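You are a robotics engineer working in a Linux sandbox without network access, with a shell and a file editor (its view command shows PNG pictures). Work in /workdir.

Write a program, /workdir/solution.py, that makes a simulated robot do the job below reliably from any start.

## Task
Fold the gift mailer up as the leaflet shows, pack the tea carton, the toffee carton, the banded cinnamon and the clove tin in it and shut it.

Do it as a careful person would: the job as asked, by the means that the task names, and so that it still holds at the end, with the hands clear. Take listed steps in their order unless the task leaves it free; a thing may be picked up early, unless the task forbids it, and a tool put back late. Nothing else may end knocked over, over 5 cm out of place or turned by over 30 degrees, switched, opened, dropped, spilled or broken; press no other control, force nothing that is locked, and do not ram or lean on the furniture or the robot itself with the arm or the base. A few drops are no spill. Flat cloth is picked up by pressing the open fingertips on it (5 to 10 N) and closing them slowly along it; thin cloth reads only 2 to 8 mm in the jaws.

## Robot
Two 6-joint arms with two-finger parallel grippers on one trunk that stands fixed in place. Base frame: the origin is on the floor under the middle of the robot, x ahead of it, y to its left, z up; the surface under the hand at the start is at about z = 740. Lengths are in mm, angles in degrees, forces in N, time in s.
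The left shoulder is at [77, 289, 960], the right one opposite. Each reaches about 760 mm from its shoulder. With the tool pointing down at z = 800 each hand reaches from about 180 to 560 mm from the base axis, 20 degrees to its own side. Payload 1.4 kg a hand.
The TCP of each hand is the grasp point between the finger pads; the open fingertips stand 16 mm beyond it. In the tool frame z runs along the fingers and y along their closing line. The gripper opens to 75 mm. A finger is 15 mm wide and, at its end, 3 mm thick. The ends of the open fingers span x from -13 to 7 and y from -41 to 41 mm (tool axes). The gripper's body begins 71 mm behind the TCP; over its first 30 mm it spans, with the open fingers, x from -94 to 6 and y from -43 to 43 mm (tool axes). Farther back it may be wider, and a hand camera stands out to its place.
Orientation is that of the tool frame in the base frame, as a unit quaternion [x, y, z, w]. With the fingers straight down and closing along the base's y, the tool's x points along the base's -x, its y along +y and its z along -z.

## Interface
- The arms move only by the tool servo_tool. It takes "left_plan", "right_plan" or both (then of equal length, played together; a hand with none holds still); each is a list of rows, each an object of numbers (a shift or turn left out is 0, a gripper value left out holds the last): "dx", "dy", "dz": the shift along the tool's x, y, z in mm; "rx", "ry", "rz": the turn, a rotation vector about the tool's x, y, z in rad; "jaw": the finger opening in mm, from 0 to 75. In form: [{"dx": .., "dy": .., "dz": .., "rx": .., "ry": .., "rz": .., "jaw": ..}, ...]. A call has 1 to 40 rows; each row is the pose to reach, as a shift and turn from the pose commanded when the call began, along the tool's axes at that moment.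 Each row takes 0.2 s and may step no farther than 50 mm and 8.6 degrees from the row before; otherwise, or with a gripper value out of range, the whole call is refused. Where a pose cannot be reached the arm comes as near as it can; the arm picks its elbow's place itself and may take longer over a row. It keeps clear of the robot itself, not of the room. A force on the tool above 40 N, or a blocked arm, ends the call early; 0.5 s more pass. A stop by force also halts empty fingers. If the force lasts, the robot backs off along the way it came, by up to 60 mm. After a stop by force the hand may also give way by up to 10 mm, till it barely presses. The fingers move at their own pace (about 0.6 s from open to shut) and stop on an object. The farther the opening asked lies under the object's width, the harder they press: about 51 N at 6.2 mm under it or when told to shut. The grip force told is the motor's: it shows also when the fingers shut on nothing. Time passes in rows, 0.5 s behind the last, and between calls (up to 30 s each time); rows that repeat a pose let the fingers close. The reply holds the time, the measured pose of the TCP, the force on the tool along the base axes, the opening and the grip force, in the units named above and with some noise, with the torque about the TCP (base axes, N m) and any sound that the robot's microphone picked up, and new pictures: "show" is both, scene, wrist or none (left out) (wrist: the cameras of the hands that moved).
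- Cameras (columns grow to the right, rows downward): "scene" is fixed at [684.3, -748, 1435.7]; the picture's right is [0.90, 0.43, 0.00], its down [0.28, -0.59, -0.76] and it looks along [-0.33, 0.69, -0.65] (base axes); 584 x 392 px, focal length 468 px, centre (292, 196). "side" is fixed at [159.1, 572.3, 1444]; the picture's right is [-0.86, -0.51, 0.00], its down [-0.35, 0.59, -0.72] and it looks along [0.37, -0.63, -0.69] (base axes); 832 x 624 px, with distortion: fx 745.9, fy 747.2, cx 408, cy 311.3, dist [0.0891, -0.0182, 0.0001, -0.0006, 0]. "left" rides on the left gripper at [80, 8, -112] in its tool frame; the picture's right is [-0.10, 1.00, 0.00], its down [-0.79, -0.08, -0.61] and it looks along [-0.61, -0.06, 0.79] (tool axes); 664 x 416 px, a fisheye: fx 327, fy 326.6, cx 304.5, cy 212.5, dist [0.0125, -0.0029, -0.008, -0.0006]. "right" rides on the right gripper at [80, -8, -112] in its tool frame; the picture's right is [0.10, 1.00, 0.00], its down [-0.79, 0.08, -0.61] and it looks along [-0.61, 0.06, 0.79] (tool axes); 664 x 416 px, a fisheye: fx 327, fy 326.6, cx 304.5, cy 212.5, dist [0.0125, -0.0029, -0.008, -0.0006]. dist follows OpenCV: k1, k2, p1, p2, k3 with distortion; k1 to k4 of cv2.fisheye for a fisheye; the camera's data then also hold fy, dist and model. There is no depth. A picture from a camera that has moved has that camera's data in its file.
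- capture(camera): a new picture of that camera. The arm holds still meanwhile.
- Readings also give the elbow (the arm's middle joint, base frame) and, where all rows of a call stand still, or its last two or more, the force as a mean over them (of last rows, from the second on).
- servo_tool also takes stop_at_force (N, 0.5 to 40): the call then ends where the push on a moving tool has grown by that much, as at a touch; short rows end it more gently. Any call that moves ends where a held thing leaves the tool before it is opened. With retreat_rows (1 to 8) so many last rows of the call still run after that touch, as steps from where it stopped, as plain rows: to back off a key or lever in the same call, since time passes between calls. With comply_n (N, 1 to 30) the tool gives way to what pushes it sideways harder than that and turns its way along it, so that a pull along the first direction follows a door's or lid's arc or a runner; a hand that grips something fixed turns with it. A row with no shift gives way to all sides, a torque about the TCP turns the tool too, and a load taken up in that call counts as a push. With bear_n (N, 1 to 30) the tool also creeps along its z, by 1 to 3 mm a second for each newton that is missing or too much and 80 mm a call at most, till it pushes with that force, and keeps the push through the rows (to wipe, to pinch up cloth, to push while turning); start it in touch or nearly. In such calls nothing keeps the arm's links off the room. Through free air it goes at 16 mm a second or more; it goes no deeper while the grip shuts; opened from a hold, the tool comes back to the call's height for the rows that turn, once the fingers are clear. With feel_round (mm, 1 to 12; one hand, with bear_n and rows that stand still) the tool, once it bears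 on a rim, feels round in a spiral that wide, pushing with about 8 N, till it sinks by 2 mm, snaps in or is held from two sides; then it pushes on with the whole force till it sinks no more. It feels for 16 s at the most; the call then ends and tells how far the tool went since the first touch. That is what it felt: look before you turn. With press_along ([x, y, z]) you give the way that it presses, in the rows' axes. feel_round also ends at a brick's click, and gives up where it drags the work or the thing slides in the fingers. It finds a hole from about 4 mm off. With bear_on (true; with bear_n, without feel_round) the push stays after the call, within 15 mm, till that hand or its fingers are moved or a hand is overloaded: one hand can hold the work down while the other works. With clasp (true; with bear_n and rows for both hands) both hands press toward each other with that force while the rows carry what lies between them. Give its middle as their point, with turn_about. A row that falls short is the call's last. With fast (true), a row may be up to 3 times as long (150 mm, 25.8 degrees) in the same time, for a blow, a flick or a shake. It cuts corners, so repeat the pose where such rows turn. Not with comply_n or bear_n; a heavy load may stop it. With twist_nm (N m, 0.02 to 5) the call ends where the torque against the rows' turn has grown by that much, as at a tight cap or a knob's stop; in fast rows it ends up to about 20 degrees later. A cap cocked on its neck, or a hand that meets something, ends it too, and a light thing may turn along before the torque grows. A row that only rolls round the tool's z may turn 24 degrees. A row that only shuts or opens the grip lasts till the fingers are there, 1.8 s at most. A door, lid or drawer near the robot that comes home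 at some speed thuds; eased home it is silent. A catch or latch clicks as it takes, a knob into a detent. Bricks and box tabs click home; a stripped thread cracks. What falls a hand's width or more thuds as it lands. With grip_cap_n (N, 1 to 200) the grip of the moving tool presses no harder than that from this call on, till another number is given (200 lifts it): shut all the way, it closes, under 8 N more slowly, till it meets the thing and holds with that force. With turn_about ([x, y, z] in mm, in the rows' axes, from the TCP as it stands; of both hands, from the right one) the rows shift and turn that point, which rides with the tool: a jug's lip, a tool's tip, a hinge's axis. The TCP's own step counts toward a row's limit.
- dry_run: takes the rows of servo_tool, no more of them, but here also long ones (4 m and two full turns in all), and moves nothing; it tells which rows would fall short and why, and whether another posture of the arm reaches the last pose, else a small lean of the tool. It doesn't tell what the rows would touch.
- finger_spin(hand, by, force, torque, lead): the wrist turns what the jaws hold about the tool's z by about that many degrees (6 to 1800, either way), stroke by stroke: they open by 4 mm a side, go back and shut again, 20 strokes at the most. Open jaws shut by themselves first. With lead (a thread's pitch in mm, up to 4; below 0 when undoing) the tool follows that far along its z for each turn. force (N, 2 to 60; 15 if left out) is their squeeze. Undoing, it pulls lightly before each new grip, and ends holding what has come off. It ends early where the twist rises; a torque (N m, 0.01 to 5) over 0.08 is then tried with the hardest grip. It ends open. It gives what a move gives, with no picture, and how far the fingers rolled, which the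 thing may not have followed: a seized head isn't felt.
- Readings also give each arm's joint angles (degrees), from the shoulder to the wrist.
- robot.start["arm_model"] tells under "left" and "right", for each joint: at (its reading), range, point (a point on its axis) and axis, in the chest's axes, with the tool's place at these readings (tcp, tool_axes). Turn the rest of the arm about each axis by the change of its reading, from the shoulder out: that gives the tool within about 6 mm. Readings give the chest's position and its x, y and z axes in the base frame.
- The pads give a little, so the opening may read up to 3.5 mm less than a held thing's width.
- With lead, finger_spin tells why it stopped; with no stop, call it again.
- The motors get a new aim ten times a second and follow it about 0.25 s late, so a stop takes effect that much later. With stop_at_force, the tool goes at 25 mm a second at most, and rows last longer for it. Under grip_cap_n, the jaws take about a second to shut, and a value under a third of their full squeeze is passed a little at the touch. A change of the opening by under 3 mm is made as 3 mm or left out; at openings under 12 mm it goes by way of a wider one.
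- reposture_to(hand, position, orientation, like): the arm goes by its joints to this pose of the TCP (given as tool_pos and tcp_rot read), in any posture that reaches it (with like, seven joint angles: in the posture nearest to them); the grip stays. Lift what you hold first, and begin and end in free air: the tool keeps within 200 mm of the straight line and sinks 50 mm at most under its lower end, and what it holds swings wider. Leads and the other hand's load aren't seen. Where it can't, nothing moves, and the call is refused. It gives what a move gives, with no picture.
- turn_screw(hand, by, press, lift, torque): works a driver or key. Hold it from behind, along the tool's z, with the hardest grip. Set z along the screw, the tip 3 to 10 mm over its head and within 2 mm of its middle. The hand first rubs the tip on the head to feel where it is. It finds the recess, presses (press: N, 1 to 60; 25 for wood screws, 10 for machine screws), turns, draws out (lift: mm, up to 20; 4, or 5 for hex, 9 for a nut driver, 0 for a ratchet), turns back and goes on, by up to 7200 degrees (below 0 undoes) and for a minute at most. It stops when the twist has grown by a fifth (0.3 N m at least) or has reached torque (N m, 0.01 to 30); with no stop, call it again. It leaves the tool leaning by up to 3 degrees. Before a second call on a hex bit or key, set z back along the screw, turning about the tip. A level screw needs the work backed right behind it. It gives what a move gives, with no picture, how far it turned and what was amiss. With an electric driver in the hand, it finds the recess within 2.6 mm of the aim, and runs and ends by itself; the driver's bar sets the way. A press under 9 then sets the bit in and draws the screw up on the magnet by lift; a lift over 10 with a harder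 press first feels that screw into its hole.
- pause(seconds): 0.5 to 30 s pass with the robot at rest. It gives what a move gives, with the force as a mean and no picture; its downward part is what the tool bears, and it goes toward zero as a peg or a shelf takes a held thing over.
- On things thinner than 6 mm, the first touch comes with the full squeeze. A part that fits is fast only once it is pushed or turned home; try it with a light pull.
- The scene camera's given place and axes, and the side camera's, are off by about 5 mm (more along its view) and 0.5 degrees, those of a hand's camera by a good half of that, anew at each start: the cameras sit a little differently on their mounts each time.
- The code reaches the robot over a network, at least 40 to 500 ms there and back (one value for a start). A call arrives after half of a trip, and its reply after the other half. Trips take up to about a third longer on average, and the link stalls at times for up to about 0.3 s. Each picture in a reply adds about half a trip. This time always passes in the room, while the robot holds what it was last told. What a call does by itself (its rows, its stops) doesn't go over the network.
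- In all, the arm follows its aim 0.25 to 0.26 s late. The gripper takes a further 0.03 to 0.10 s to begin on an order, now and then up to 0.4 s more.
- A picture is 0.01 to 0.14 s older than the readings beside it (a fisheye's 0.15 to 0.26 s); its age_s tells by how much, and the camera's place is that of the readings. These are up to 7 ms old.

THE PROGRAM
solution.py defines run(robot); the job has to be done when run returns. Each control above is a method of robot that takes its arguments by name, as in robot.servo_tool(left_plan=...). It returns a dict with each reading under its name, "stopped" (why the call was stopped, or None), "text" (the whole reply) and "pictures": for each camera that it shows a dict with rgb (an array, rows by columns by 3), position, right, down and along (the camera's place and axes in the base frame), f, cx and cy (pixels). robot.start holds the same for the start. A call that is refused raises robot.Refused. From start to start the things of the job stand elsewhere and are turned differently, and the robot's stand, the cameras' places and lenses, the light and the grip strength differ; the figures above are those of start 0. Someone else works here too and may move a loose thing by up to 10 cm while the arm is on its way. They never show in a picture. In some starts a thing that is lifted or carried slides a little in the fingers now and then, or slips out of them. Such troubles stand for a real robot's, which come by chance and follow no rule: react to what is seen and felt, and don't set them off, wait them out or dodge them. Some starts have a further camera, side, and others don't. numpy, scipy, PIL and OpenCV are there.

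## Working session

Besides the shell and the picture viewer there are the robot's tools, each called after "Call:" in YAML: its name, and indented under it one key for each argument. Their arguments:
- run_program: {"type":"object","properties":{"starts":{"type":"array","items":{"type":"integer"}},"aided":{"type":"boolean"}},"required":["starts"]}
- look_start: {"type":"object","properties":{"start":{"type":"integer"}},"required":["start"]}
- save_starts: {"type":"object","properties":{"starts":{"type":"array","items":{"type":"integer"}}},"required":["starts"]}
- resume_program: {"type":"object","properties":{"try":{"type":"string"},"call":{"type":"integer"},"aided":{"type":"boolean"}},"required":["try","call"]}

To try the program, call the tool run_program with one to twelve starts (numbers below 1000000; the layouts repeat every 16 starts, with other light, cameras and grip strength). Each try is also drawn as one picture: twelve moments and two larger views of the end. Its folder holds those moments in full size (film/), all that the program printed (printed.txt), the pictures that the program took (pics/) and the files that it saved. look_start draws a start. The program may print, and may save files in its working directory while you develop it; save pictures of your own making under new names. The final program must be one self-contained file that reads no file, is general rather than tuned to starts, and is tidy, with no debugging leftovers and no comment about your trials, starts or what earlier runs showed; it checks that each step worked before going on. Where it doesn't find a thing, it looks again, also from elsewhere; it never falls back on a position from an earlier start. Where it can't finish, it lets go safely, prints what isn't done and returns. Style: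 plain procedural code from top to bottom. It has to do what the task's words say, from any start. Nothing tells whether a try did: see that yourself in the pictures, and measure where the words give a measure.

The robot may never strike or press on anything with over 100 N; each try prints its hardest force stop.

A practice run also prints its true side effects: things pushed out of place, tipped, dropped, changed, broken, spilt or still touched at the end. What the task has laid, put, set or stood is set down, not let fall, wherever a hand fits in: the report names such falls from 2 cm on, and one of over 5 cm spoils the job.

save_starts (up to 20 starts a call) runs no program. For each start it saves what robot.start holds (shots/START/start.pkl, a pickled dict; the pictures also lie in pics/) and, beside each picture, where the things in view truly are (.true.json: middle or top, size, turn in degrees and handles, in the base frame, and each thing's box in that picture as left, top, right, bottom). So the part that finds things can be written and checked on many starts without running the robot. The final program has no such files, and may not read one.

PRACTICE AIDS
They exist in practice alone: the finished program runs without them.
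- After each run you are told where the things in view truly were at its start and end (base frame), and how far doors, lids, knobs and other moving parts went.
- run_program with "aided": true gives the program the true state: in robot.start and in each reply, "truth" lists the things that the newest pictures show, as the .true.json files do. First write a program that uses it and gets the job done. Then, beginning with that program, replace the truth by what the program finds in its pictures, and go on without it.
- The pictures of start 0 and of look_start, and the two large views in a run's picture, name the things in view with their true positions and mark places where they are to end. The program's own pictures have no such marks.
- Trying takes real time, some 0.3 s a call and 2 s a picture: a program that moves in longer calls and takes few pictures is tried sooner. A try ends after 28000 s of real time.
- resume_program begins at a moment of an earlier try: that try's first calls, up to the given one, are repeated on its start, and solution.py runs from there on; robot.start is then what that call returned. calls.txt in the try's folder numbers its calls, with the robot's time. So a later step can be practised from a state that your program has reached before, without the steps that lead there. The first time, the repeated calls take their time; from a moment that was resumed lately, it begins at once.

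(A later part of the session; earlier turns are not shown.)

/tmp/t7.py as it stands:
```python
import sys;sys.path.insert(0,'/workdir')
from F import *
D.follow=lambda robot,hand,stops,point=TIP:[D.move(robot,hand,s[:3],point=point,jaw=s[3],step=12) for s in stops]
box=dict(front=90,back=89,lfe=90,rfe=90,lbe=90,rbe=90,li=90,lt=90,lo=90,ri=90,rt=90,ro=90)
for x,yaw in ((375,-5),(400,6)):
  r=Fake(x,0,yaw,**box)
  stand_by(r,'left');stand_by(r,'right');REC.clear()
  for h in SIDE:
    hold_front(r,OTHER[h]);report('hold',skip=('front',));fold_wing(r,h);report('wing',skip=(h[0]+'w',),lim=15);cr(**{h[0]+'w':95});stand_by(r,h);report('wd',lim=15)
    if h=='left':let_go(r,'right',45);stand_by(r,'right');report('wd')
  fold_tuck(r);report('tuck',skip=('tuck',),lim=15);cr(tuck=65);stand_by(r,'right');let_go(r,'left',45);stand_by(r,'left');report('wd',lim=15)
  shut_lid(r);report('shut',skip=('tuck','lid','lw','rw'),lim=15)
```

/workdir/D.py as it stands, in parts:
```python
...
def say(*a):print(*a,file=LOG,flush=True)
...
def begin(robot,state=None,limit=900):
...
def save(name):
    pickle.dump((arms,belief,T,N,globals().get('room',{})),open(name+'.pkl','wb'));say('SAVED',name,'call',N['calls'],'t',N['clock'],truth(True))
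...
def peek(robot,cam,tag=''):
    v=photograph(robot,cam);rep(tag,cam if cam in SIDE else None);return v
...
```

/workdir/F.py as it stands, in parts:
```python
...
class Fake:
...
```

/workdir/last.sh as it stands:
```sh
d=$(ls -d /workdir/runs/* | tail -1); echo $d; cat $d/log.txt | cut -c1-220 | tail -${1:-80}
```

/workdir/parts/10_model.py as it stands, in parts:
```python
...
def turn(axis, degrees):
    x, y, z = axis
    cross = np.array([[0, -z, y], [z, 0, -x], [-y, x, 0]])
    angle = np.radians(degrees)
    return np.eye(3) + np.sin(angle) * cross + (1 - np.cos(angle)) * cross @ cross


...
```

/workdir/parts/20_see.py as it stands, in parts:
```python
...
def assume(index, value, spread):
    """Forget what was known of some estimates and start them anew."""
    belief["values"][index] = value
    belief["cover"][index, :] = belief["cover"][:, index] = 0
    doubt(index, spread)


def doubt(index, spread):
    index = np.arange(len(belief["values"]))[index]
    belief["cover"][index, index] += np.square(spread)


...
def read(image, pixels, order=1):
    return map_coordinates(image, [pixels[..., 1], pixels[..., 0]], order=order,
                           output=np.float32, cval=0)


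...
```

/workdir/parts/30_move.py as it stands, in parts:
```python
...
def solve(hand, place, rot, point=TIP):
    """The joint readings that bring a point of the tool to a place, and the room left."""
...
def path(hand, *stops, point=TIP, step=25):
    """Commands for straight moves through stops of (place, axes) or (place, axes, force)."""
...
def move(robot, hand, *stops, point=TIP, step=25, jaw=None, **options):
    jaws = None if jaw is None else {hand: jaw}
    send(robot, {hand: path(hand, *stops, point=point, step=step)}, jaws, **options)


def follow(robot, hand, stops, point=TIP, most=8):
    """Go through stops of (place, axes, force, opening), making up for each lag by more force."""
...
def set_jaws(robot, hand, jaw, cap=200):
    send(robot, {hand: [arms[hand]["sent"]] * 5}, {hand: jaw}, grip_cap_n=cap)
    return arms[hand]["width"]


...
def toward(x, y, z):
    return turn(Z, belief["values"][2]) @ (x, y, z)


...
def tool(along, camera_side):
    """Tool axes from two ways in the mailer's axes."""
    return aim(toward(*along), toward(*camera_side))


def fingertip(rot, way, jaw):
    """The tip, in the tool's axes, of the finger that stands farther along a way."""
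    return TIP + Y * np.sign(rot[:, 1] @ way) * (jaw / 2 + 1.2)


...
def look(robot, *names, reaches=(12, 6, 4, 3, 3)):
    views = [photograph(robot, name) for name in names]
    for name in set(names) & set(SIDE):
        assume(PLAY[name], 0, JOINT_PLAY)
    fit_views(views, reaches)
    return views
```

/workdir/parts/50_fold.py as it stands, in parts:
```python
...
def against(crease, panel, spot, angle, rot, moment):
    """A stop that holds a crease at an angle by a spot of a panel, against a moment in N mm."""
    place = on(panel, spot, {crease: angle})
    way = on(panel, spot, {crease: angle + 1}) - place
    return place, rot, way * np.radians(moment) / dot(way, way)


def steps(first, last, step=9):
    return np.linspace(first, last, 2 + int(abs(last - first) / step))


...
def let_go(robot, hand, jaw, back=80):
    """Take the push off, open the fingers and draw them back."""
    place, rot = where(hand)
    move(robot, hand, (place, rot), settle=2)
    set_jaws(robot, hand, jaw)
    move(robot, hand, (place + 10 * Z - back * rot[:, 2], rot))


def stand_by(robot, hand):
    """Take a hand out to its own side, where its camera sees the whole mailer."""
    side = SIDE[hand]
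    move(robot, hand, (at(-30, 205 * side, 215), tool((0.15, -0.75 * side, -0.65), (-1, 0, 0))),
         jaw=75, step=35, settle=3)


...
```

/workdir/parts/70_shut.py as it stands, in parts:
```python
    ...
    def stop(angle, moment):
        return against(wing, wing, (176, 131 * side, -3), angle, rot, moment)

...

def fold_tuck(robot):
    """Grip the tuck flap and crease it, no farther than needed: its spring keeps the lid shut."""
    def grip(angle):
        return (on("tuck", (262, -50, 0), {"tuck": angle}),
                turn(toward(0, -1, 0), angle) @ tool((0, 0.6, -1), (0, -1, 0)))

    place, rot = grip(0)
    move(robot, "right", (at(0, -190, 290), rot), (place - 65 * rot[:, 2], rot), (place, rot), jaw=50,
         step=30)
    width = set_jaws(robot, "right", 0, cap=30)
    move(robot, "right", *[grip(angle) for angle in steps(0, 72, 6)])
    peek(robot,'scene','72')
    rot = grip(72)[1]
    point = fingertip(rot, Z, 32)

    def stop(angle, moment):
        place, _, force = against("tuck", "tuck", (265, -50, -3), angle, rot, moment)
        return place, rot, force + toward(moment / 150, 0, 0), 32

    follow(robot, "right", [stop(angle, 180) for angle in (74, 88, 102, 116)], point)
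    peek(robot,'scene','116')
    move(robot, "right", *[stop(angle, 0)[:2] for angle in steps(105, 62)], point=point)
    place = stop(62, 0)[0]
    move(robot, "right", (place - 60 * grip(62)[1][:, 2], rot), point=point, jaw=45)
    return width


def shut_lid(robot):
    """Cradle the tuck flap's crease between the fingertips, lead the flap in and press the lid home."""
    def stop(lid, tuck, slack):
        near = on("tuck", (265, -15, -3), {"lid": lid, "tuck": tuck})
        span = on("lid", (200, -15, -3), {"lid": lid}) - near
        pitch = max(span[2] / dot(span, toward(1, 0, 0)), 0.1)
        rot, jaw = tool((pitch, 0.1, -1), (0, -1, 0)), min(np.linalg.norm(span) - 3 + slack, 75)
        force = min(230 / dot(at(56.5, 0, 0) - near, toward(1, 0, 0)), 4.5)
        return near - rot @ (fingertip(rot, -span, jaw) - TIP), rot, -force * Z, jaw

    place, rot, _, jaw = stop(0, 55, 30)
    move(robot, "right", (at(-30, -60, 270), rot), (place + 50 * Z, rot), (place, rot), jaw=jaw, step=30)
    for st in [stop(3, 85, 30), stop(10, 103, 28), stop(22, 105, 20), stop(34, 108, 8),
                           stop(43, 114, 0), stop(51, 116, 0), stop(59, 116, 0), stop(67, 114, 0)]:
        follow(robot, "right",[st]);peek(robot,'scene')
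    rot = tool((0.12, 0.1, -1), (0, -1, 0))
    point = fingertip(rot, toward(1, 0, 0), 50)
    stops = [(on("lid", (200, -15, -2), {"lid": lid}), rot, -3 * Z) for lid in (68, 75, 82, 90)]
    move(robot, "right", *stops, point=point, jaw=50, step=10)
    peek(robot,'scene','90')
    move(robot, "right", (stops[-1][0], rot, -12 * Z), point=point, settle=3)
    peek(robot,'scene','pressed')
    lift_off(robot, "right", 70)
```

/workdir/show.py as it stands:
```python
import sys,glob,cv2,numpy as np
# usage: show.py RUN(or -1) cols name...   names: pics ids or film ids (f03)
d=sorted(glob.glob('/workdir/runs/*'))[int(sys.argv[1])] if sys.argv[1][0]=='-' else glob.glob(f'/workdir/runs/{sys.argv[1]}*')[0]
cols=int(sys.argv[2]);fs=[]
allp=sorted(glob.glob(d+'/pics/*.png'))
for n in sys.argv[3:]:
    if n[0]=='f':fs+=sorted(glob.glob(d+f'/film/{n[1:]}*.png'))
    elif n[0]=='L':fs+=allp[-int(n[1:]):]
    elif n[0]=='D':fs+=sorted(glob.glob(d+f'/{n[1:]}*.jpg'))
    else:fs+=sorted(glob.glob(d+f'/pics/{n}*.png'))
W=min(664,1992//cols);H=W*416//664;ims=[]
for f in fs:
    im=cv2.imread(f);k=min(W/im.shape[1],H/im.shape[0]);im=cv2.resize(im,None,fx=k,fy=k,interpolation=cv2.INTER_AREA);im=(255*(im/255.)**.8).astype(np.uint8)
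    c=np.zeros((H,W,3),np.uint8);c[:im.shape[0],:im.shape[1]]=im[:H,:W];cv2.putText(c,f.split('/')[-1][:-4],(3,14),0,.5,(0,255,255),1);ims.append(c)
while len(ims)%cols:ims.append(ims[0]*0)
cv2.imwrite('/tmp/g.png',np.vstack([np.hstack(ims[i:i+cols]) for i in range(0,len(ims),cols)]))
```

Call:
resume_program:
  try: "059_start4"
  call: 204
  aided: true

```text
start 4: the program ran to its end; ended at 641 s after 58 calls; force stops 0; side effects: none; picture: runs/061_start4/film.png
truly, at the start (base frame, mm): gift mailer middle [456.0, -7.0, 741.0], turned -88.0 degrees; tea carton middle [565.0, 373.0, 750.0], turned 68.0 degrees; gift mailer inside top [460.0, -7.0, 743.0], turned -88.0 degrees; toffee carton middle [311.0, 275.0, 749.0], turned 109.0 degrees; banded cinnamon middle [339.0, -291.0, 749.0], turned 128.0 degrees; clove tin middle [448.0, -308.0, 749.0], turned 89.0 degrees; gift mailer left front ear middle [364.0, 114.0, 741.0], turned to -0.0 degrees (shut 90.0, open 0.0); gift mailer left inner wall middle [447.0, 197.0, 741.0], turned to 0.0 degrees (shut 90.0, open 0.0); gift mailer left wall top middle [449.0, 163.0, 741.0], turned to 0.0 degrees (shut 90.0, open 0.0); gift mailer right front ear middle [375.0, -135.0, 741.0], turned to -0.0 degrees (shut 90.0, open 0.0); gift mailer left outer wall middle [450.0, 128.0, 741.0], turned to -0.0 degrees (shut 90.0, open 0.0); gift mailer front wall middle [368.0, -11.0, 741.0], turned to 0.0 degrees (shut 90.0, open 0.0); gift mailer right outer wall middle [462.0, -142.0, 741.0], turned to -0.0 degrees (shut 90.0, open 0.0); gift mailer right wall top middle [463.0, -176.0, 741.0], turned to 0.0 degrees (shut 90.0, open 0.0); gift mailer right inner wall middle [465.0, -211.0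, 741.0], turned to 0.0 degrees (shut 90.0, open 0.0); gift mailer left back ear middle [537.0, 122.0, 741.0], turned to 0.0 degrees (shut 90.0, open 0.0)
truly, at the end (base frame, mm): gift mailer middle [392.0, -11.0, 741.0], turned -87.0 degrees; tea carton middle [565.0, 373.0, 750.0], turned 68.0 degrees; gift mailer inside top [396.0, -11.0, 743.0], turned -87.0 degrees; toffee carton middle [308.0, 271.0, 749.0], turned 111.0 degrees; banded cinnamon middle [336.0, -285.0, 749.0], turned 131.0 degrees; clove tin middle [448.0, -308.0, 749.0], turned 89.0 degrees; gift mailer right lid wing middle [427.0, -100.0, 859.0], turned to 94.0 degrees (shut 90.0, open 0.0); gift mailer left lid wing middle [418.0, 81.0, 859.0], turned to 93.4 degrees (shut 90.0, open 0.0); gift mailer right wall top middle [397.0, -111.0, 805.0], turned to 88.3 degrees (shut 90.0, open 0.0); gift mailer left wall top middle [386.0, 89.0, 805.0], turned to 89.1 degrees (shut 90.0, open 0.0); gift mailer right outer wall middle [397.0, -114.0, 773.0], turned to 89.6 degrees (shut 90.0, open 0.0); gift mailer right inner wall middle [397.0, -107.0, 774.0], turned to 91.1 degrees (shut 90.0, open 0.0); gift mailer tuck flap middle [426.0, -9.0, 936.0], turned to 36.9 degrees (shut 90.0, open 0.0); gift mailer left outer wall middle [386.0, 92.0, 773.0], turned to 89.6 degrees (shut 90.0, open 0.0); gift mailer left inner wall middle [386.0, 85.0, 774.0], turned to 90.3 degrees (shut 90.0, open 0.0); gift mailer right back ear middle [428.0, -109.0, 771.0], turned to 89.5 degrees (shut 90.0, open 0.0)
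truly, parts that move: gift mailer left front ear turns from 90 (shut) to 0 (open) degrees: -0 at the start, -0 to -0 on the way, -0 at the end; gift mailer left inner wall turns from 90 (shut) to 0 (open) degrees: 0 at the start, 0 to 90.3 on the way, 90.3 at the end; gift mailer left wall top turns from 90 (shut) to 0 (open) degrees: 0 at the start, 0 to 89.4 on the way, 89.1 at the end; gift mailer right front ear turns from 90 (shut) to 0 (open) degrees: -0 at the start, -0 to -0 on the way, -0 at the end; gift mailer left outer wall turns from 90 (shut) to 0 (open) degrees: -0 at the start, -0 to 89.6 on the way, 89.6 at the end; gift mailer front wall turns from 90 (shut) to 0 (open) degrees: 0 at the start, 0 to 90.8 on the way, 90 at the end; gift mailer right outer wall turns from 90 (shut) to 0 (open) degrees: -0 at the start, -0 to 89.6 on the way, 89.6 at the end; gift mailer right wall top turns from 90 (shut) to 0 (open) degrees: 0 at the start, 0 to 88.6 on the way, 88.3 at the end
```

```bash
cd /workdir; ./last.sh 70 | sed -E 's/ (lfe|lbe|rfe|rbe|lo|ro|lt|rt|li|ri)=[0-9]+\??(\/[0-9]+)?//g'; python show.py -1 3 Do028 Do029 Do031 Do032 Do034 Do035
```

```text
/workdir/runs/061_start4
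  fit ['28le'] 302 0.66 [388 -9 4][391.3 -10.2   4. ] front=91/90 back=90/89
125 [388 -9 4] front=91 back=89 lid=-2 lw=128
max [390 -10 3] front=91 back=89 lw=157
  fit ['29le', '30sc'] 598 0.7 [390 -10 3][392.8 -11.4   2.8] front=91?/90 back=88/90 lw=94/94
SAVED l call 227 t 554.6 [390 -10 3][392.8 -11.4   2.8] front=91?/90 back=88/90 lw=94/94
  fit ['31ri'] 266 0.72 [391 -10 3][391.6 -10.5   2. ] front=90/90 back=90/90 lw=94/95
125 [391 -11 3] front=89 back=89 lid=-2 lw=94? rw=128
max [391 -10 3] front=90 back=89 lw=94? rw=158
  fit ['32ri', '33sc'] 522 0.9 [391 -10 3][393.9  -7.7   2.7] front=90/90 back=90/89 lid=-0/2 lw=93/96 rw=94?/83
SAVED r call 244 t 598.1 [391 -10 3][393.9  -7.7   2.7] front=90/90 back=90/89 lid=-0/2 lw=93/96 rw=94?/83
   mv [ 54.7 -50.  206.9] r [ 53.5 -50.1 202.6] F [ 0.1 -0.3  0.6] w 50.0 [391 -11 3] front=90 back=90 lw=93 rw=94
   mv [ 24.2 -50.  183.9] r [ 23.8 -50.3 182.4] F [-0.1  0.   0.2] w 2.4 [392 -11 3] front=89 back=90 lid=5 tuck=65 lw=93 rw=94
72 [392 -11 3] front=89 back=90 lid=5 tuck=65 lw=93 rw=94
   mv [ 21.8 -50.  186.5] r [ 21.2 -49.2 181.7] F [-1.2 -0.4 -4.5] w 32.8 [392 -11 3] front=89 back=90 lid=8 tuck=62 lw=93 rw=94
   mv [ 19.8 -50.  178. ] r [ 20.5 -50.  181.3] F [ 1.1  0.5 -5.6] w 32.9 [392 -11 3] front=89 back=90 lid=8 tuck=63 lw=93 rw=94
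   mv [ 20.  -50.  169.3] r [ 21.8 -51.3 180.2] F [ 3.6  1.1 -6.7] w 32.9 [392 -11 3] front=89 back=90 lid=8 tuck=66 lw=93 rw=94
   mv [ 22.3 -50.  161. ] r [ 29.  -50.5 178.9] F [ 3.   1.5 -7.2] w 33.0 [392 -11 3] front=89 back=90 lid=4 tuck=72 lw=93 rw=94
116 [392 -11 3] front=89 back=90 lid=4 tuck=72 lw=93 rw=94
   mv [ 25.  -50.  193.2] r [ 25.6 -50.1 197.5] F [ 0.6  0.5 -0.3] w 32.3 [392 -11 3 t1] front=90 back=91 lid=7 tuck=45 lw=93 rw=94
   mv [-20.4 -80.9 217.3] r [-21.7 -79.8 217.9] F [ 2.9  1.  -1.3] w 45.4 [392 -11 3 t1] front=90 back=91 tuck=37 lw=93 rw=94
   mv [ -30. -205.  215.] r [ -31.8 -205.2  211.7] F [-0.  -0.6  0.9] w 75.0 [392 -11 3 t1] front=90 back=91 tuck=37? lw=93 rw=94
   mv [-57.2  46.   42. ] l [-56.3  43.1  44.2] F [ 0.2  0.3 -0.9] w 2.7 [392 -11 3 t1] front=90 back=91 tuck=37? lw=93 rw=94
   mv [-58.3  98.9 112.1] l [-59.7 101.6 110.3] F [-0.2 -0.   1.8] w 45.4 [392 -11 3] front=90 back=91 tuck=37 lw=93 rw=94
   mv [-30. 205. 215.] l [-31.6 206.4 212.3] F [ 0.5 -0.5  0.9] w 75.0 [392 -11 3] front=90? back=90 tuck=37 lw=93 rw=94
  fit ['34le', '35ri'] 760 0.57 [392 -11 3][392.6 -11.1   2.9] front=90?/90 back=90/90 lid=1?/2 tuck=37/38 lw=93/96 rw=94/93
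SAVED tuck call 262 t 640.6 [392 -11 3][392.6 -11.1   2.9] front=90?/90 back=90/90 lid=1?/2 tuck=37/38 lw=93/96 rw=94/93
```

```bash
cd /workdir; python - <<'E'
s=open('parts/70_shut.py').read()
s=s.replace('''against("tuck", "tuck", (265, -50, -3), angle, rot, moment)''','''against("tuck", "tuck", (268, -50, -3), angle, rot, moment)''')
s=s.replace('''[stop(angle, 180) for angle in (74, 88, 102, 116)]''','''[stop(angle, 290) for angle in (74, 88, 102, 116, 120)]''')
open('parts/70_shut.py','w').write(s)
E
cat > solution.py <<'E'
import sys; sys.path.insert(0,'/workdir')
from D import *
def run(robot):
    robot=begin(robot,'061_start4/r',limit=900);N['verbose']=1
    try:
        fold_tuck(robot);stand_by(robot,'right');let_go(robot,'left',45);stand_by(robot,'left')
        assume(CREASE['tuck'],60,20);doubt(PLACE,(4,4,2));doubt(CREASE['back'],3);doubt(CREASE['lid'],5);look(robot,'left','right')
        save('tuck')
        shut_lid(robot);robot.pause(seconds=3);peek(robot,'left','end')
    except Trouble as e:say('TROUBLE',e)
E
```

```text
(no output)
```

Call:
resume_program:
  try: "061_start4"
  call: 244
  aided: true

```text
start 4: the program ran to its end; ended at 671 s after 43 calls; force stops 0; side effects: gift flap is still touched; picture: runs/062_start4/film.png
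truly, at the start (base frame, mm): gift mailer middle [456.0, -7.0, 741.0], turned -88.0 degrees; tea carton middle [565.0, 373.0, 750.0], turned 68.0 degrees; gift mailer inside top [460.0, -7.0, 743.0], turned -88.0 degrees; toffee carton middle [311.0, 275.0, 749.0], turned 109.0 degrees; banded cinnamon middle [339.0, -291.0, 749.0], turned 128.0 degrees; clove tin middle [448.0, -308.0, 749.0], turned 89.0 degrees; gift mailer left front ear middle [364.0, 114.0, 741.0], turned to -0.0 degrees (shut 90.0, open 0.0); gift mailer left inner wall middle [447.0, 197.0, 741.0], turned to 0.0 degrees (shut 90.0, open 0.0); gift mailer left wall top middle [449.0, 163.0, 741.0], turned to 0.0 degrees (shut 90.0, open 0.0); gift mailer right front ear middle [375.0, -135.0, 741.0], turned to -0.0 degrees (shut 90.0, open 0.0); gift mailer left outer wall middle [450.0, 128.0, 741.0], turned to -0.0 degrees (shut 90.0, open 0.0); gift mailer front wall middle [368.0, -11.0, 741.0], turned to 0.0 degrees (shut 90.0, open 0.0); gift mailer right outer wall middle [462.0, -142.0, 741.0], turned to -0.0 degrees (shut 90.0, open 0.0); gift mailer right wall top middle [463.0, -176.0, 741.0], turned to 0.0 degrees (shut 90.0, open 0.0); gift mailer right inner wall middle [465.0, -211.0, 741.0], turned to 0.0 degrees (shut 90.0, open 0.0); gift mailer left back ear middle [537.0, 122.0, 741.0], turned to 0.0 degrees (shut 90.0, open 0.0)
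truly, at the end (base frame, mm): gift mailer middle [408.0, -13.0, 741.0], turned -88.0 degrees; tea carton middle [565.0, 373.0, 750.0], turned 68.0 degrees; gift mailer inside top [412.0, -13.0, 743.0], turned -88.0 degrees; toffee carton middle [308.0, 271.0, 749.0], turned 111.0 degrees; banded cinnamon middle [336.0, -285.0, 749.0], turned 131.0 degrees; clove tin middle [448.0, -308.0, 749.0], turned 89.0 degrees; gift mailer tuck flap middle [344.0, -15.0, 866.0], turned to 32.7 degrees (shut 90.0, open 0.0); gift mailer lid middle [418.0, -12.0, 835.0], turned to 55.3 degrees (shut 90.0, open 0.0); gift mailer front wall middle [352.0, -15.0, 773.0], turned to 90.5 degrees (shut 90.0, open 0.0); gift mailer right lid wing middle [408.0, -103.0, 816.0], turned to 93.9 degrees (shut 90.0, open 0.0); gift mailer right wall top middle [412.0, -113.0, 805.0], turned to 88.2 degrees (shut 90.0, open 0.0); gift mailer left lid wing middle [402.0, 78.0, 816.0], turned to 93.4 degrees (shut 90.0, open 0.0); gift mailer right inner wall middle [412.0, -109.0, 774.0], turned to 91.1 degrees (shut 90.0, open 0.0); gift mailer right outer wall middle [412.0, -116.0, 773.0], turned to 89.6 degrees (shut 90.0, open 0.0); gift mailer left wall top middle [405.0, 87.0, 805.0], turned to 89.0 degrees (shut 90.0, open 0.0); gift mailer back wall middle [464.0, -11.0, 773.0], turned to 91.1 degrees (shut 90.0, open 0.0)
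truly, parts that move: gift mailer left front ear turns from 90 (shut) to 0 (open) degrees: -0 at the start, -0 to -0 on the way, -0 at the end; gift mailer left inner wall turns from 90 (shut) to 0 (open) degrees: 0 at the start, 0 to 90.3 on the way, 90.3 at the end; gift mailer left wall top turns from 90 (shut) to 0 (open) degrees: 0 at the start, 0 to 89.4 on the way, 89 at the end; gift mailer right front ear turns from 90 (shut) to 0 (open) degrees: -0 at the start, -0 to -0 on the way, -0 at the end; gift mailer left outer wall turns from 90 (shut) to 0 (open) degrees: -0 at the start, -0 to 89.6 on the way, 89.6 at the end; gift mailer front wall turns from 90 (shut) to 0 (open) degrees: 0 at the start, 0 to 90.8 on the way, 90.5 at the end; gift mailer right outer wall turns from 90 (shut) to 0 (open) degrees: -0 at the start, -0 to 89.6 on the way, 89.6 at the end; gift mailer right wall top turns from 90 (shut) to 0 (open) degrees: 0 at the start, 0 to 88.6 on the way, 88.2 at the end
```

```bash
cd /workdir; cat > last.sh <<'E'
#!/bin/bash
d=$(ls -d /workdir/runs/* | tail -1); echo $d; tail -${1:-40} $d/log.txt | sed -E 's/ (lfe|lbe|rfe|rbe|lo|ro|lt|rt|li|ri|front|back)=(8[789]|9[012])\??(\/(8[789]|9[012]))?\b\??//g'; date
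E
./last.sh 70;  python show.py -1 3 L12
```

```text
/workdir/runs/062_start4
   mv [ 54.7 -50.  206.9] r [ 53.6 -49.7 202.9] F [-0.1 -0.7  1.4] w 50.0 [391 -11 3] lw=93 rw=94
   mv [ 24.2 -50.  183.9] r [ 24.4 -50.3 182.8] F [-1.  -0.4  0.6] w 2.4 [392 -11 3] lid=5 tuck=65 lw=93 rw=94
72 [392 -11 3] lid=5 tuck=65 lw=93 rw=94
   mv [ 18.9 -50.  187.3] r [ 16.7 -49.6 178.8] F [-0.4  0.  -6.6] w 33.0 [392 -11 3] lid=10 tuck=61 lw=93 rw=94
   mv [ 16.8 -50.  178.1] r [ 16.4 -50.1 178.6] F [ 2.3  0.4 -7.7] w 33.0 [392 -11 3] lid=10 tuck=63 lw=93 rw=94
   mv [ 17.1 -50.  168.7] r [ 19.7 -51.7 177.7] F [ 4.4  0.9 -8.7] w 33.0 [392 -11 3] lid=8 tuck=67 lw=93 rw=94
   mv [ 19.6 -50.  159.6] r [ 28.1 -50.  177.6] F [ 1.5 -0.1 -8.1] w 33.0 [392 -11 3] lid=4 tuck=74 lw=93 rw=94
   mv [ 20.7 -50.  157.1] r [ 28.1 -50.  176. ] F [-0.1 -0.3 -8.8] w 33.2 [392 -11 3] lid=4 tuck=76 lw=93 rw=94
116 [392 -11 3] lid=4 tuck=76 lw=93 rw=94
   mv [ 22.4 -50.  194.5] r [ 23.4 -50.5 197.6] F [ 0.2  0.5 -0.2] w 32.3 [392 -11 3 t1] lid=6 tuck=47 lw=93 rw=94
   mv [-23.1 -80.9 218.7] r [-22.5 -78.6 219.4] F [-2.  -0.7  0.4] w 45.4 [392 -11 3 t1] tuck=40 lw=93 rw=94
   mv [ -30. -205.  215.] r [ -31.6 -205.4  211.2] F [ 0.4 -0.1  0.7] w 75.0 [392 -11 3 t1] tuck=40? lw=93 rw=94
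   mv [-56.9  45.8  42.2] l [-57.1  43.2  43.8] F [0.  0.8 0.1] w 2.7 [392 -11 3 t1] tuck=40? lw=93 rw=94
   mv [-58.   98.7 112.2] l [-58.2 102.6 110.9] F [-0.1 -0.9  0.5] w 45.4 [391 -11 3] tuck=40 lw=93 rw=94
   mv [-30. 205. 215.] l [-30.  207.6 211.7] F [ 0.3 -1.   0.4] w 75.0 [391 -11 3] tuck=40 lw=93 rw=94
  fit ['34le', '35ri'] 749 0.55 [391 -11 3][392.6 -10.9   2.8] lid=1?/2 tuck=40/40 lw=93/96 rw=94/93
SAVED tuck call 263 t 642.1 [391 -11 3][392.6 -10.9   2.8] lid=1?/2 tuck=40/40 lw=93/96 rw=94/93
   mv [ 67.5 -15.  201. ] r [ 67.4 -14.7 202. ] F [ 0.  -0.1 -0.1] w 75.0 [391 -11 3] lid=4 tuck=46 lw=93 rw=94
   mv [ 53.7 -15.  182.3] r [ 45.9 -15.1 180.7] F [ 1.2 -0.4 -5.1] w 75.0 [391 -11 3] lid=14 tuck=64 lw=93 rw=94
 [391 -11 3] lid=14 tuck=64 lw=93 rw=94
   mv [ 39.7 -15.  165.2] r [ 24.2 -17.3 163.4] F [ 2.3 -0.1 -4.8] w 70.1 [391 -11 3] lid=25 tuck=72 lw=93 rw=94
 [391 -11 3] lid=25 tuck=72 lw=93 rw=94
   mv [ 16.9 -15.  150.6] r [  5.5 -18.1 143.6] F [ 1.9 -0.1 -2.8] w 61.3 [406 -12 4] lid=43 tuck=56 lw=93 rw=94
 [406 -12 4] lid=43 tuck=56 lw=93 rw=94
   mv [ -4.1 -15.  131.9] r [-10.4 -18.4 126. ] F [ 0.6  0.1 -0.6] w 48.4 [410 -12 4] lid=54 tuck=50 lw=93 rw=94
 [410 -12 4] lid=54 tuck=50 lw=93 rw=94
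   mv [-16.1 -15.  119.2] r [-20.5 -18.3 113.7] F [ 0.1  0.2 -0.9] w 37.2 [414 -11 4] lid=62 tuck=48 lw=93 rw=94
 [414 -11 4] lid=62 tuck=48 lw=93 rw=94
   mv [-22.4 -15.  108.4] r [-27.  -17.6 102.4] F [ 0.4  0.1 -1. ] w 37.2 [414 -11 4 t1] lid=69 tuck=47 lw=93 rw=94
 [414 -11 4 t1] lid=69 tuck=47 lw=93 rw=94
   mv [-27.7 -15.   97. ] r [-32.7 -17.7  90.4] F [ 0.6  0.1 -0.8] w 37.2 [414 -11 4] lid=75 tuck=47 lw=93 rw=94
 [414 -11 4] lid=75 tuck=47 lw=93 rw=94
   mv [-32.1 -15.   85. ] r [-37.7 -17.2  76.2] F [ 1.2  0.1 -1.4] w 37.2 [415 -11 4] lid=81 tuck=47 lw=93 rw=94
 [415 -11 4] lid=81 tuck=47 lw=93 rw=94
   mv [-24.  -15.   66.3] r [-24.5 -18.9  70.4] F [ 1.2  0.5 -6.2] w 50.3 [415 -11 4] lid=87 tuck=33 lw=93 rw=94
90 [415 -11 4] lid=87 tuck=33 lw=93 rw=94
   mv [-24.  -15.   66.3] r [-25.5 -19.3  68.2] F [  0.9   0.5 -14.8] w 50.4 [415 -11 4] lid=87 tuck=26 lw=93 rw=94
pressed [415 -11 4] lid=87 tuck=26 lw=93 rw=94
   mv [-50.1 -15.  133.2] r [-50.3 -17.6 131.1] F [-0.6  0.6  1.2] w 50.3 [408 -13 2] lid=55 tuck=33 lw=93 rw=94
end l [-27.1 211.2 213.2] F [ 0.3 -1.8 -0.5] w 75.0 [408 -13 2] lid=55 tuck=33 lw=93 rw=94
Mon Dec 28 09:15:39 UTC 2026
```

```bash
cd /workdir; cat > /tmp/t8.py <<'E'
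import sys;sys.path.insert(0,'/workdir')
from F import *
box=dict(front=90,back=89,lfe=90,rfe=90,lbe=90,rbe=90,li=90,lt=90,lo=90,ri=90,rt=90,ro=90,lw=94,rw=94)
for x,yaw in ((375,-5),(400,6)):
  r=Fake(x,0,yaw,**box)
  for lean,v in ((0,0),(0,-50),(.3,-50),(.6,-50),(1.2,-60),(2.5,-65)):
   for cam in (-1,1):
    out=[]
    for lid,th in((0,0),(0,72),(0,90),(-10,100),(-20,120),(0,120)):
      p=on("tuck", (262, v, 0), {"tuck": th,'lid':lid});R=turn(toward(0, -1, 0), th+lid) @ tool((0, lean, -1), (0, cam, 0))
      q,room=solve('right',p,R);out.append(f'{room:4.0f} J4={q[3]:4.0f} J6={q[5]:4.0f}')
    print(x,lean,v,cam,' | '.join(out))
E
python /tmp/t8.py
```

```text
375 0 0 -1 -112 J4= 103 J6= -43 |   26 J4= -11 J6= -51 |    9 J4= -79 J6= -90 |   10 J4= -78 J6= -90 |  -19 J4=-107 J6=-110 |  -53 J4=-141 J6=-139
375 0 0 1  -11 J4=  88 J6= 129 |   -4 J4= -27 J6= 122 |   -4 J4= -92 J6=  90 |   -3 J4= -91 J6=  90 |  -31 J4=-119 J6=  74 |  -66 J4=-154 J6=  49
375 0 -50 -1  -10 J4=  98 J6= -47 |   28 J4= -21 J6= -55 |    1 J4= -87 J6= -90 |    2 J4= -86 J6= -90 |  -26 J4=-114 J6=-108 |  -61 J4=-149 J6=-135
375 0 -50 1   -6 J4=  82 J6= 124 |    1 J4= -35 J6= 117 |  -13 J4=-101 J6=  90 |  -12 J4=-100 J6=  90 |  -38 J4=-126 J6=  77 |  -72 J4=-160 J6=  54
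375 0.3 -50 -1   15 J4=  73 J6= -52 |   31 J4= -44 J6= -68 |   -8 J4= -96 J6= -90 |   -7 J4= -95 J6= -90 |  -28 J4=-116 J6=-101 |  -58 J4=-146 J6=-121
375 0.3 -50 1   -1 J4=  64 J6= 119 |   13 J4= -55 J6= 105 |  -20 J4=-108 J6=  90 |  -18 J4=-106 J6=  90 |  -37 J4=-125 J6=  82 |  -67 J4=-155 J6=  67
375 0.6 -50 -1   30 J4=  58 J6= -54 |   21 J4= -57 J6= -74 |  -16 J4=-104 J6= -90 |  -14 J4=-102 J6= -90 |  -31 J4=-119 J6= -98 |  -58 J4=-146 J6=-115
375 0.6 -50 1    2 J4=  51 J6= 116 |   15 J4= -66 J6= 101 |  -22 J4=-110 J6=  90 |  -19 J4=-107 J6=  90 |  -34 J4=-122 J6=  84 |  -62 J4=-150 J6=  73
375 1.2 -60 -1   43 J4=  39 J6= -55 |   13 J4= -70 J6= -78 |  -24 J4=-112 J6= -90 |  -21 J4=-109 J6= -90 |  -34 J4=-122 J6= -96 |  -59 J4=-147 J6=-109
375 1.2 -60 1    4 J4=  33 J6= 114 |   14 J4= -74 J6=  98 |  -17 J4=-105 J6=  90 |  -14 J4=-102 J6=  90 |  -25 J4=-113 J6=  86 |  -52 J4=-140 J6=  77
375 2.5 -65 -1   26 J4=  16 J6= -50 |    9 J4= -79 J6= -79 |  -22 J4=-110 J6= -90 |  -18 J4=-106 J6= -90 |  -27 J4=-115 J6= -96 |  -50 J4=-138 J6=-108
375 2.5 -65 1   -3 J4=   8 J6= 121 |   13 J4= -75 J6=  98 |   -8 J4= -96 J6=  90 |   -5 J4= -93 J6=  90 |  -12 J4=-100 J6=  86 |  -35 J4=-123 J6=  77
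400 0 0 -1 -184 J4= 102 J6= -55 |   38 J4= -30 J6= -67 |    6 J4= -82 J6= -90 |    8 J4= -80 J6= -90 |  -13 J4=-101 J6=-102 |  -46 J4=-134 J6=-122
400 0 0 1  -26 J4= 104 J6= 117 |   11 J4= -42 J6= 107 |   -6 J4= -94 J6=  90 |   -3 J4= -91 J6=  90 |  -23 J4=-111 J6=  81 |  -56 J4=-144 J6=  66
400 0 -50 -1  -86 J4= 103 J6= -59 |   42 J4= -38 J6= -71 |   -1 J4= -89 J6= -90 |    1 J4= -87 J6= -90 |  -19 J4=-107 J6=-100 |  -52 J4=-140 J6=-118
400 0 -50 1   -5 J4=  93 J6= 112 |   15 J4= -48 J6= 103 |  -12 J4=-100 J6=  90 |  -10 J4= -98 J6=  90 |  -29 J4=-117 J6=  83 |  -61 J4=-149 J6=  71
400 0.3 -50 -1   -0 J4=  88 J6= -64 |   30 J4= -51 J6= -77 |   -9 J4= -97 J6= -90 |   -7 J4= -95 J6= -90 |  -24 J4=-112 J6= -97 |  -53 J4=-141 J6=-110
400 0.3 -50 1   12 J4=  76 J6= 106 |   20 J4= -57 J6=  98 |  -15 J4=-103 J6=  90 |  -11 J4= -99 J6=  90 |  -27 J4=-115 J6=  86 |  -57 J4=-145 J6=  78
400 0.6 -50 -1   15 J4=  73 J6= -67 |   24 J4= -58 J6= -80 |  -13 J4=-101 J6= -90 |  -11 J4= -99 J6= -90 |  -26 J4=-114 J6= -95 |  -53 J4=-141 J6=-105
400 0.6 -50 1   15 J4=  66 J6= 103 |   23 J4= -61 J6=  95 |  -12 J4=-100 J6=  90 |   -9 J4= -97 J6=  90 |  -23 J4=-111 J6=  87 |  -51 J4=-139 J6=  82
400 1.2 -60 -1   28 J4=  60 J6= -72 |   22 J4= -64 J6= -83 |  -15 J4=-103 J6= -90 |  -11 J4= -99 J6= -90 |  -24 J4=-112 J6= -94 |  -51 J4=-139 J6=-101
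400 1.2 -60 1   21 J4=  56 J6=  97 |   25 J4= -61 J6=  93 |   -4 J4= -92 J6=  90 |   -1 J4= -89 J6=  90 |  -13 J4=-101 J6=  89 |  -41 J4=-129 J6=  86
400 2.5 -65 -1   21 J4=  50 J6= -74 |   22 J4= -66 J6= -85 |   -8 J4= -96 J6= -90 |   -5 J4= -93 J6= -90 |  -16 J4=-104 J6= -93 |  -42 J4=-130 J6= -98
400 2.5 -65 1   20 J4=  47 J6=  95 |   22 J4= -57 J6=  92 |    5 J4= -83 J6=  90 |    8 J4= -80 J6=  90 |   -1 J4= -89 J6=  89 |  -29 J4=-117 J6=  88
```

```bash
cd /workdir; python - <<'E'
s=open('parts/70_shut.py').read()
a=s.index("def fold_tuck");b=s.index("def shut_lid")
s=s[:a]+'''def fold_tuck(robot):
    """Grip the tuck flap and crease it, with the lid leaning back; one finger then folds it on."""
    def grip(angle, lid):
        return (on("tuck", (268, -35, 0), {"tuck": angle, "lid": lid}),
                turn(toward(0, -1, 0), angle + lid) @ tool((0, 0.55, -1), (0, -1, 0)))

    place, rot = grip(0, belief["values"][CREASE["lid"]])
    move(robot, "right", (at(0, -170, 285), rot), (place - 60 * rot[:, 2], rot), (place, rot), jaw=50,
         step=30)
    width = set_jaws(robot, "right", 0, cap=30)
    move(robot, "right", *[grip(angle, -0.2 * angle) for angle in steps(0, 95, 6)])
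    peek(robot,'scene','95')
    rot = grip(95, -19)[1]

    def stop(angle, jaw, force):
        place = on("tuck", (272, -35, -2), {"tuck": angle, "lid": -14})
        return place + TIP @ rot.T - rot @ fingertip(rot, Z, jaw), rot, force * toward(0.1, 0, -1), jaw

    follow(robot, "right", [stop(92, 12, 5), stop(100, 22, 5.5), stop(112, 32, 5.5),
                            stop(124, 40, 5.5), stop(130, 40, 5.5)])
    robot.pause(seconds=DWELL)
    peek(robot,'scene','130')
    move(robot, "right", *[stop(angle, 40, 0)[:2] for angle in steps(115, 70)])
    move(robot, "right", (stop(70, 40, 0)[0] - 60 * rot[:, 2], rot))
    return width


'''+s[b:]
open('parts/70_shut.py','w').write(s)
E
python /tmp/t7.py | grep -a "^tuck r\|Trou"
```

```text
tuck r n=69 room 10(J4) apart 26 | plate arm 33@56
tuck r n=69 room 3(J4) apart 26
```

Call:
resume_program:
  try: "061_start4"
  call: 244
  aided: true

```text
start 4: the program ran to its end; ended at 680 s after 44 calls; force stops 0; side effects: gift flap is still touched; picture: runs/063_start4/film.png
truly, at the start (base frame, mm): gift mailer middle [456.0, -7.0, 741.0], turned -88.0 degrees; tea carton middle [565.0, 373.0, 750.0], turned 68.0 degrees; gift mailer inside top [460.0, -7.0, 743.0], turned -88.0 degrees; toffee carton middle [311.0, 275.0, 749.0], turned 109.0 degrees; banded cinnamon middle [339.0, -291.0, 749.0], turned 128.0 degrees; clove tin middle [448.0, -308.0, 749.0], turned 89.0 degrees; gift mailer left front ear middle [364.0, 114.0, 741.0], turned to -0.0 degrees (shut 90.0, open 0.0); gift mailer left inner wall middle [447.0, 197.0, 741.0], turned to 0.0 degrees (shut 90.0, open 0.0); gift mailer left wall top middle [449.0, 163.0, 741.0], turned to 0.0 degrees (shut 90.0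, open 0.0); gift mailer right front ear middle [375.0, -135.0, 741.0], turned to -0.0 degrees (shut 90.0, open 0.0); gift mailer left outer wall middle [450.0, 128.0, 741.0], turned to -0.0 degrees (shut 90.0, open 0.0); gift mailer front wall middle [368.0, -11.0, 741.0], turned to 0.0 degrees (shut 90.0, open 0.0); gift mailer right outer wall middle [462.0, -142.0, 741.0], turned to -0.0 degrees (shut 90.0, open 0.0); gift mailer right wall top middle [463.0, -176.0, 741.0], turned to 0.0 degrees (shut 90.0, open 0.0); gift mailer right inner wall middle [465.0, -211.0, 741.0], turned to 0.0 degrees (shut 90.0, open 0.0); gift mailer left back ear middle [537.0, 122.0, 741.0], turned to 0.0 degrees (shut 90.0, open 0.0)
truly, at the end (base frame, mm): gift mailer middle [406.0, -13.0, 741.0], turned -88.0 degrees; tea carton middle [565.0, 373.0, 750.0], turned 68.0 degrees; gift mailer inside top [410.0, -13.0, 743.0], turned -88.0 degrees; toffee carton middle [308.0, 271.0, 749.0], turned 111.0 degrees; banded cinnamon middle [336.0, -285.0, 749.0], turned 131.0 degrees; clove tin middle [448.0, -308.0, 749.0], turned 89.0 degrees; gift mailer tuck flap middle [343.0, -14.0, 867.0], turned to 35.8 degrees (shut 90.0, open 0.0); gift mailer lid middle [416.0, -12.0, 836.0], turned to 54.0 degrees (shut 90.0, open 0.0); gift mailer front wall middle [350.0, -14.0, 773.0], turned to 90.4 degrees (shut 90.0, open 0.0); gift mailer right lid wing middle [405.0, -103.0, 817.0], turned to 93.9 degrees (shut 90.0, open 0.0); gift mailer right wall top middle [409.0, -113.0, 805.0], turned to 88.2 degrees (shut 90.0, open 0.0); gift mailer left lid wing middle [400.0, 78.0, 817.0], turned to 93.4 degrees (shut 90.0, open 0.0); gift mailer right inner wall middle [409.0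, -109.0, 774.0], turned to 91.1 degrees (shut 90.0, open 0.0); gift mailer right outer wall middle [409.0, -116.0, 773.0], turned to 89.6 degrees (shut 90.0, open 0.0); gift mailer left wall top middle [403.0, 87.0, 805.0], turned to 89.0 degrees (shut 90.0, open 0.0); gift mailer back wall middle [462.0, -11.0, 773.0], turned to 91.1 degrees (shut 90.0, open 0.0)
truly, parts that move: gift mailer left front ear turns from 90 (shut) to 0 (open) degrees: -0 at the start, -0 to -0 on the way, -0 at the end; gift mailer left inner wall turns from 90 (shut) to 0 (open) degrees: 0 at the start, 0 to 90.3 on the way, 90.3 at the end; gift mailer left wall top turns from 90 (shut) to 0 (open) degrees: 0 at the start, 0 to 89.1 on the way, 89 at the end; gift mailer right front ear turns from 90 (shut) to 0 (open) degrees: -0 at the start, -0 to -0 on the way, -0 at the end; gift mailer left outer wall turns from 90 (shut) to 0 (open) degrees: -0 at the start, -0 to 89.6 on the way, 89.6 at the end; gift mailer front wall turns from 90 (shut) to 0 (open) degrees: 0 at the start, 0 to 90.4 on the way, 90.4 at the end; gift mailer right outer wall turns from 90 (shut) to 0 (open) degrees: -0 at the start, -0 to 89.6 on the way, 89.6 at the end; gift mailer right wall top turns from 90 (shut) to 0 (open) degrees: 0 at the start, 0 to 88.3 on the way, 88.2 at the end
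```

```bash
cd /workdir; ./last.sh 70
```

```text
/workdir/runs/063_start4
   mv [ 54.6 -35.  212.9] r [ 54.  -35.  211.4] F [ 0.5  0.2 -1.4] w 50.0 [391 -11 3] lw=93 rw=94
   mv [ 56.8 -35.  177.7] r [ 56.9 -35.3 180.1] F [ 1.   0.7 -0.5] w 2.4 [392 -11 3] back=86 lid=-9 tuck=89 lw=93 rw=94
95 [392 -11 3] back=86 lid=-9 tuck=89 lw=93 rw=94
   mv [ 42.1 -35.  175.1] r [ 40.7 -35.6 169.6] F [ 0.1 -0.  -4.2] w 12.7 [392 -11 3] lid=5 tuck=70 lw=93 rw=94
   mv [ 39.7 -35.  164.4] r [ 38.4 -35.  165.2] F [ 3.   1.1 -6. ] w 22.3 [392 -11 3] lid=5 tuck=70 lw=93 rw=94
   mv [ 38.3 -35.  150.7] r [ 39.6 -34.8 160.4] F [ 4.1  1.5 -7.4] w 32.9 [392 -11 3] lid=4 tuck=72 lw=93 rw=94
   mv [ 39. -35. 138.] r [ 44.4 -34.5 155.9] F [ 4.8  2.8 -9.1] w 40.6 [392 -11 3] tuck=76 lw=93 rw=94
   mv [ 40.5 -35.  133.9] r [ 46.7 -33.9 153.6] F [  3.3   2.9 -10.2] w 40.7 [392 -11 3] tuck=80 lw=93 rw=94
130 [392 -11 3] tuck=80 lw=93 rw=94
   mv [ 45.9 -35.  176.1] r [ 46.  -36.  176.6] F [ 0.7  0.6 -0.1] w 39.9 [392 -11 3] lid=4 tuck=48 lw=93 rw=94
   mv [ -5.1 -63.9 188.8] r [ -3.5 -59.9 191.7] F [-3.6 -1.6  0.9] w 39.9 [392 -11 3] lid=4 tuck=48 lw=93 rw=94
   mv [ -30. -205.  215.] r [ -30.8 -205.2  211.2] F [ 0.2 -0.4  1.1] w 75.0 [392 -11 3] tuck=48? lw=93 rw=94
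   mv [-57.2  45.6  42.3] l [-56.1  43.3  44.3] F [-0.1  0.5 -0.4] w 2.7 [392 -11 3 t1] tuck=48? lw=93 rw=94
   mv [-58.2  98.6 112.2] l [-57.8 102.3 111.7] F [ 0.1 -1.5 -0.7] w 45.4 [392 -11 3] tuck=44 lw=93 rw=94
   mv [-30. 205. 215.] l [-30.2 206.6 212.5] F [ 0.4 -0.8  0.5] w 75.0 [392 -11 3] tuck=44 lw=93 rw=94
  fit ['34le', '35ri'] 761 0.58 [392 -11 3][392.5 -11.2   2.9] lid=1/3 tuck=44/44 lw=93/96 rw=94/93
SAVED tuck call 264 t 650.8 [392 -11 3][392.5 -11.2   2.9] lid=1/3 tuck=44/44 lw=93/96 rw=94/93
   mv [ 69.6 -15.  201.3] r [ 68.9 -15.1 197.9] F [-0.2 -0.1  1.2] w 74.9 [391 -11 3] lid=3 tuck=54 lw=93 rw=94
   mv [ 55.6 -15.  182.7] r [ 46.6 -15.4 177.4] F [ 0.9 -0.4 -3.2] w 75.0 [391 -11 3] lid=13 tuck=73 lw=93 rw=94
 [391 -11 3] lid=13 tuck=73 lw=93 rw=94
   mv [ 41.4 -15.  165.8] r [ 27.9 -15.9 162.9] F [ 2.1 -0.2 -5.2] w 70.1 [391 -11 3] lid=22 tuck=82 lw=93 rw=94
 [391 -11 3] lid=22 tuck=82 lw=93 rw=94
   mv [ 18.4 -15.  151.3] r [  4.8 -16.2 146.7] F [ 2.  -0.2 -3.1] w 62.2 [395 -11 3] lid=36 tuck=75 lw=93 rw=94
 [395 -11 3] lid=36 tuck=75 lw=93 rw=94
   mv [ -2.7 -15.  132.8] r [-12.3 -16.5 127. ] F [ 1.1 -0.2 -0.6] w 48.4 [405 -12 4] lid=51 tuck=61 lw=93 rw=94
 [405 -12 4] lid=51 tuck=61 lw=93 rw=94
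   mv [-14.8 -15.  120. ] r [-21.5 -16.5 114.6] F [ 0.8 -0.2 -1.2] w 37.4 [410 -11 4] lid=60 tuck=57 lw=93 rw=94
 [410 -11 4] lid=60 tuck=57 lw=93 rw=94
   mv [-21.2 -15.  109.2] r [-27.7 -16.2 103.1] F [ 0.6 -0.2 -1. ] w 37.2 [411 -11 4] lid=67 tuck=55 lw=93 rw=94
 [411 -11 4] lid=67 tuck=55 lw=93 rw=94
   mv [-26.7 -15.   97.8] r [-32.5 -16.1  91.6] F [ 0.9 -0.1 -1.2] w 37.2 [411 -11 4] lid=73 tuck=54 lw=93 rw=94
 [411 -11 4] lid=73 tuck=54 lw=93 rw=94
   mv [-31.2 -15.   85.9] r [-38.2 -17.5  75.5] F [ 0.8 -0.1 -1. ] w 37.2 [412 -11 4] lid=80 tuck=54 lw=93 rw=94
 [412 -11 4] lid=80 tuck=54 lw=93 rw=94
   mv [-23.4 -15.   67.2] r [-23.7 -18.   70.6] F [ 1.2  0.5 -6.2] w 50.4 [412 -12 4] lid=87 tuck=37 lw=93 rw=94
90 [412 -12 4] lid=87 tuck=37 lw=93 rw=94
   mv [-23.4 -15.   67.2] r [-24.9 -17.9  69.2] F [  1.    0.4 -15.3] w 50.5 [412 -12 4] lid=87 tuck=29 lw=93 rw=94
pressed [412 -12 4] lid=87 tuck=29 lw=93 rw=94
   mv [-49.4 -15.  134.1] r [-50.3 -15.8 131.7] F [-0.7  0.3  1.6] w 50.3 [406 -13 2] lid=54 tuck=36 lw=93 rw=94
end l [-26.9 210.7 213.3] F [ 0.5 -1.6 -0.2] w 75.0 [406 -13 2] lid=54 tuck=36 lw=93 rw=94
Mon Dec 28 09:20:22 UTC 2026
```

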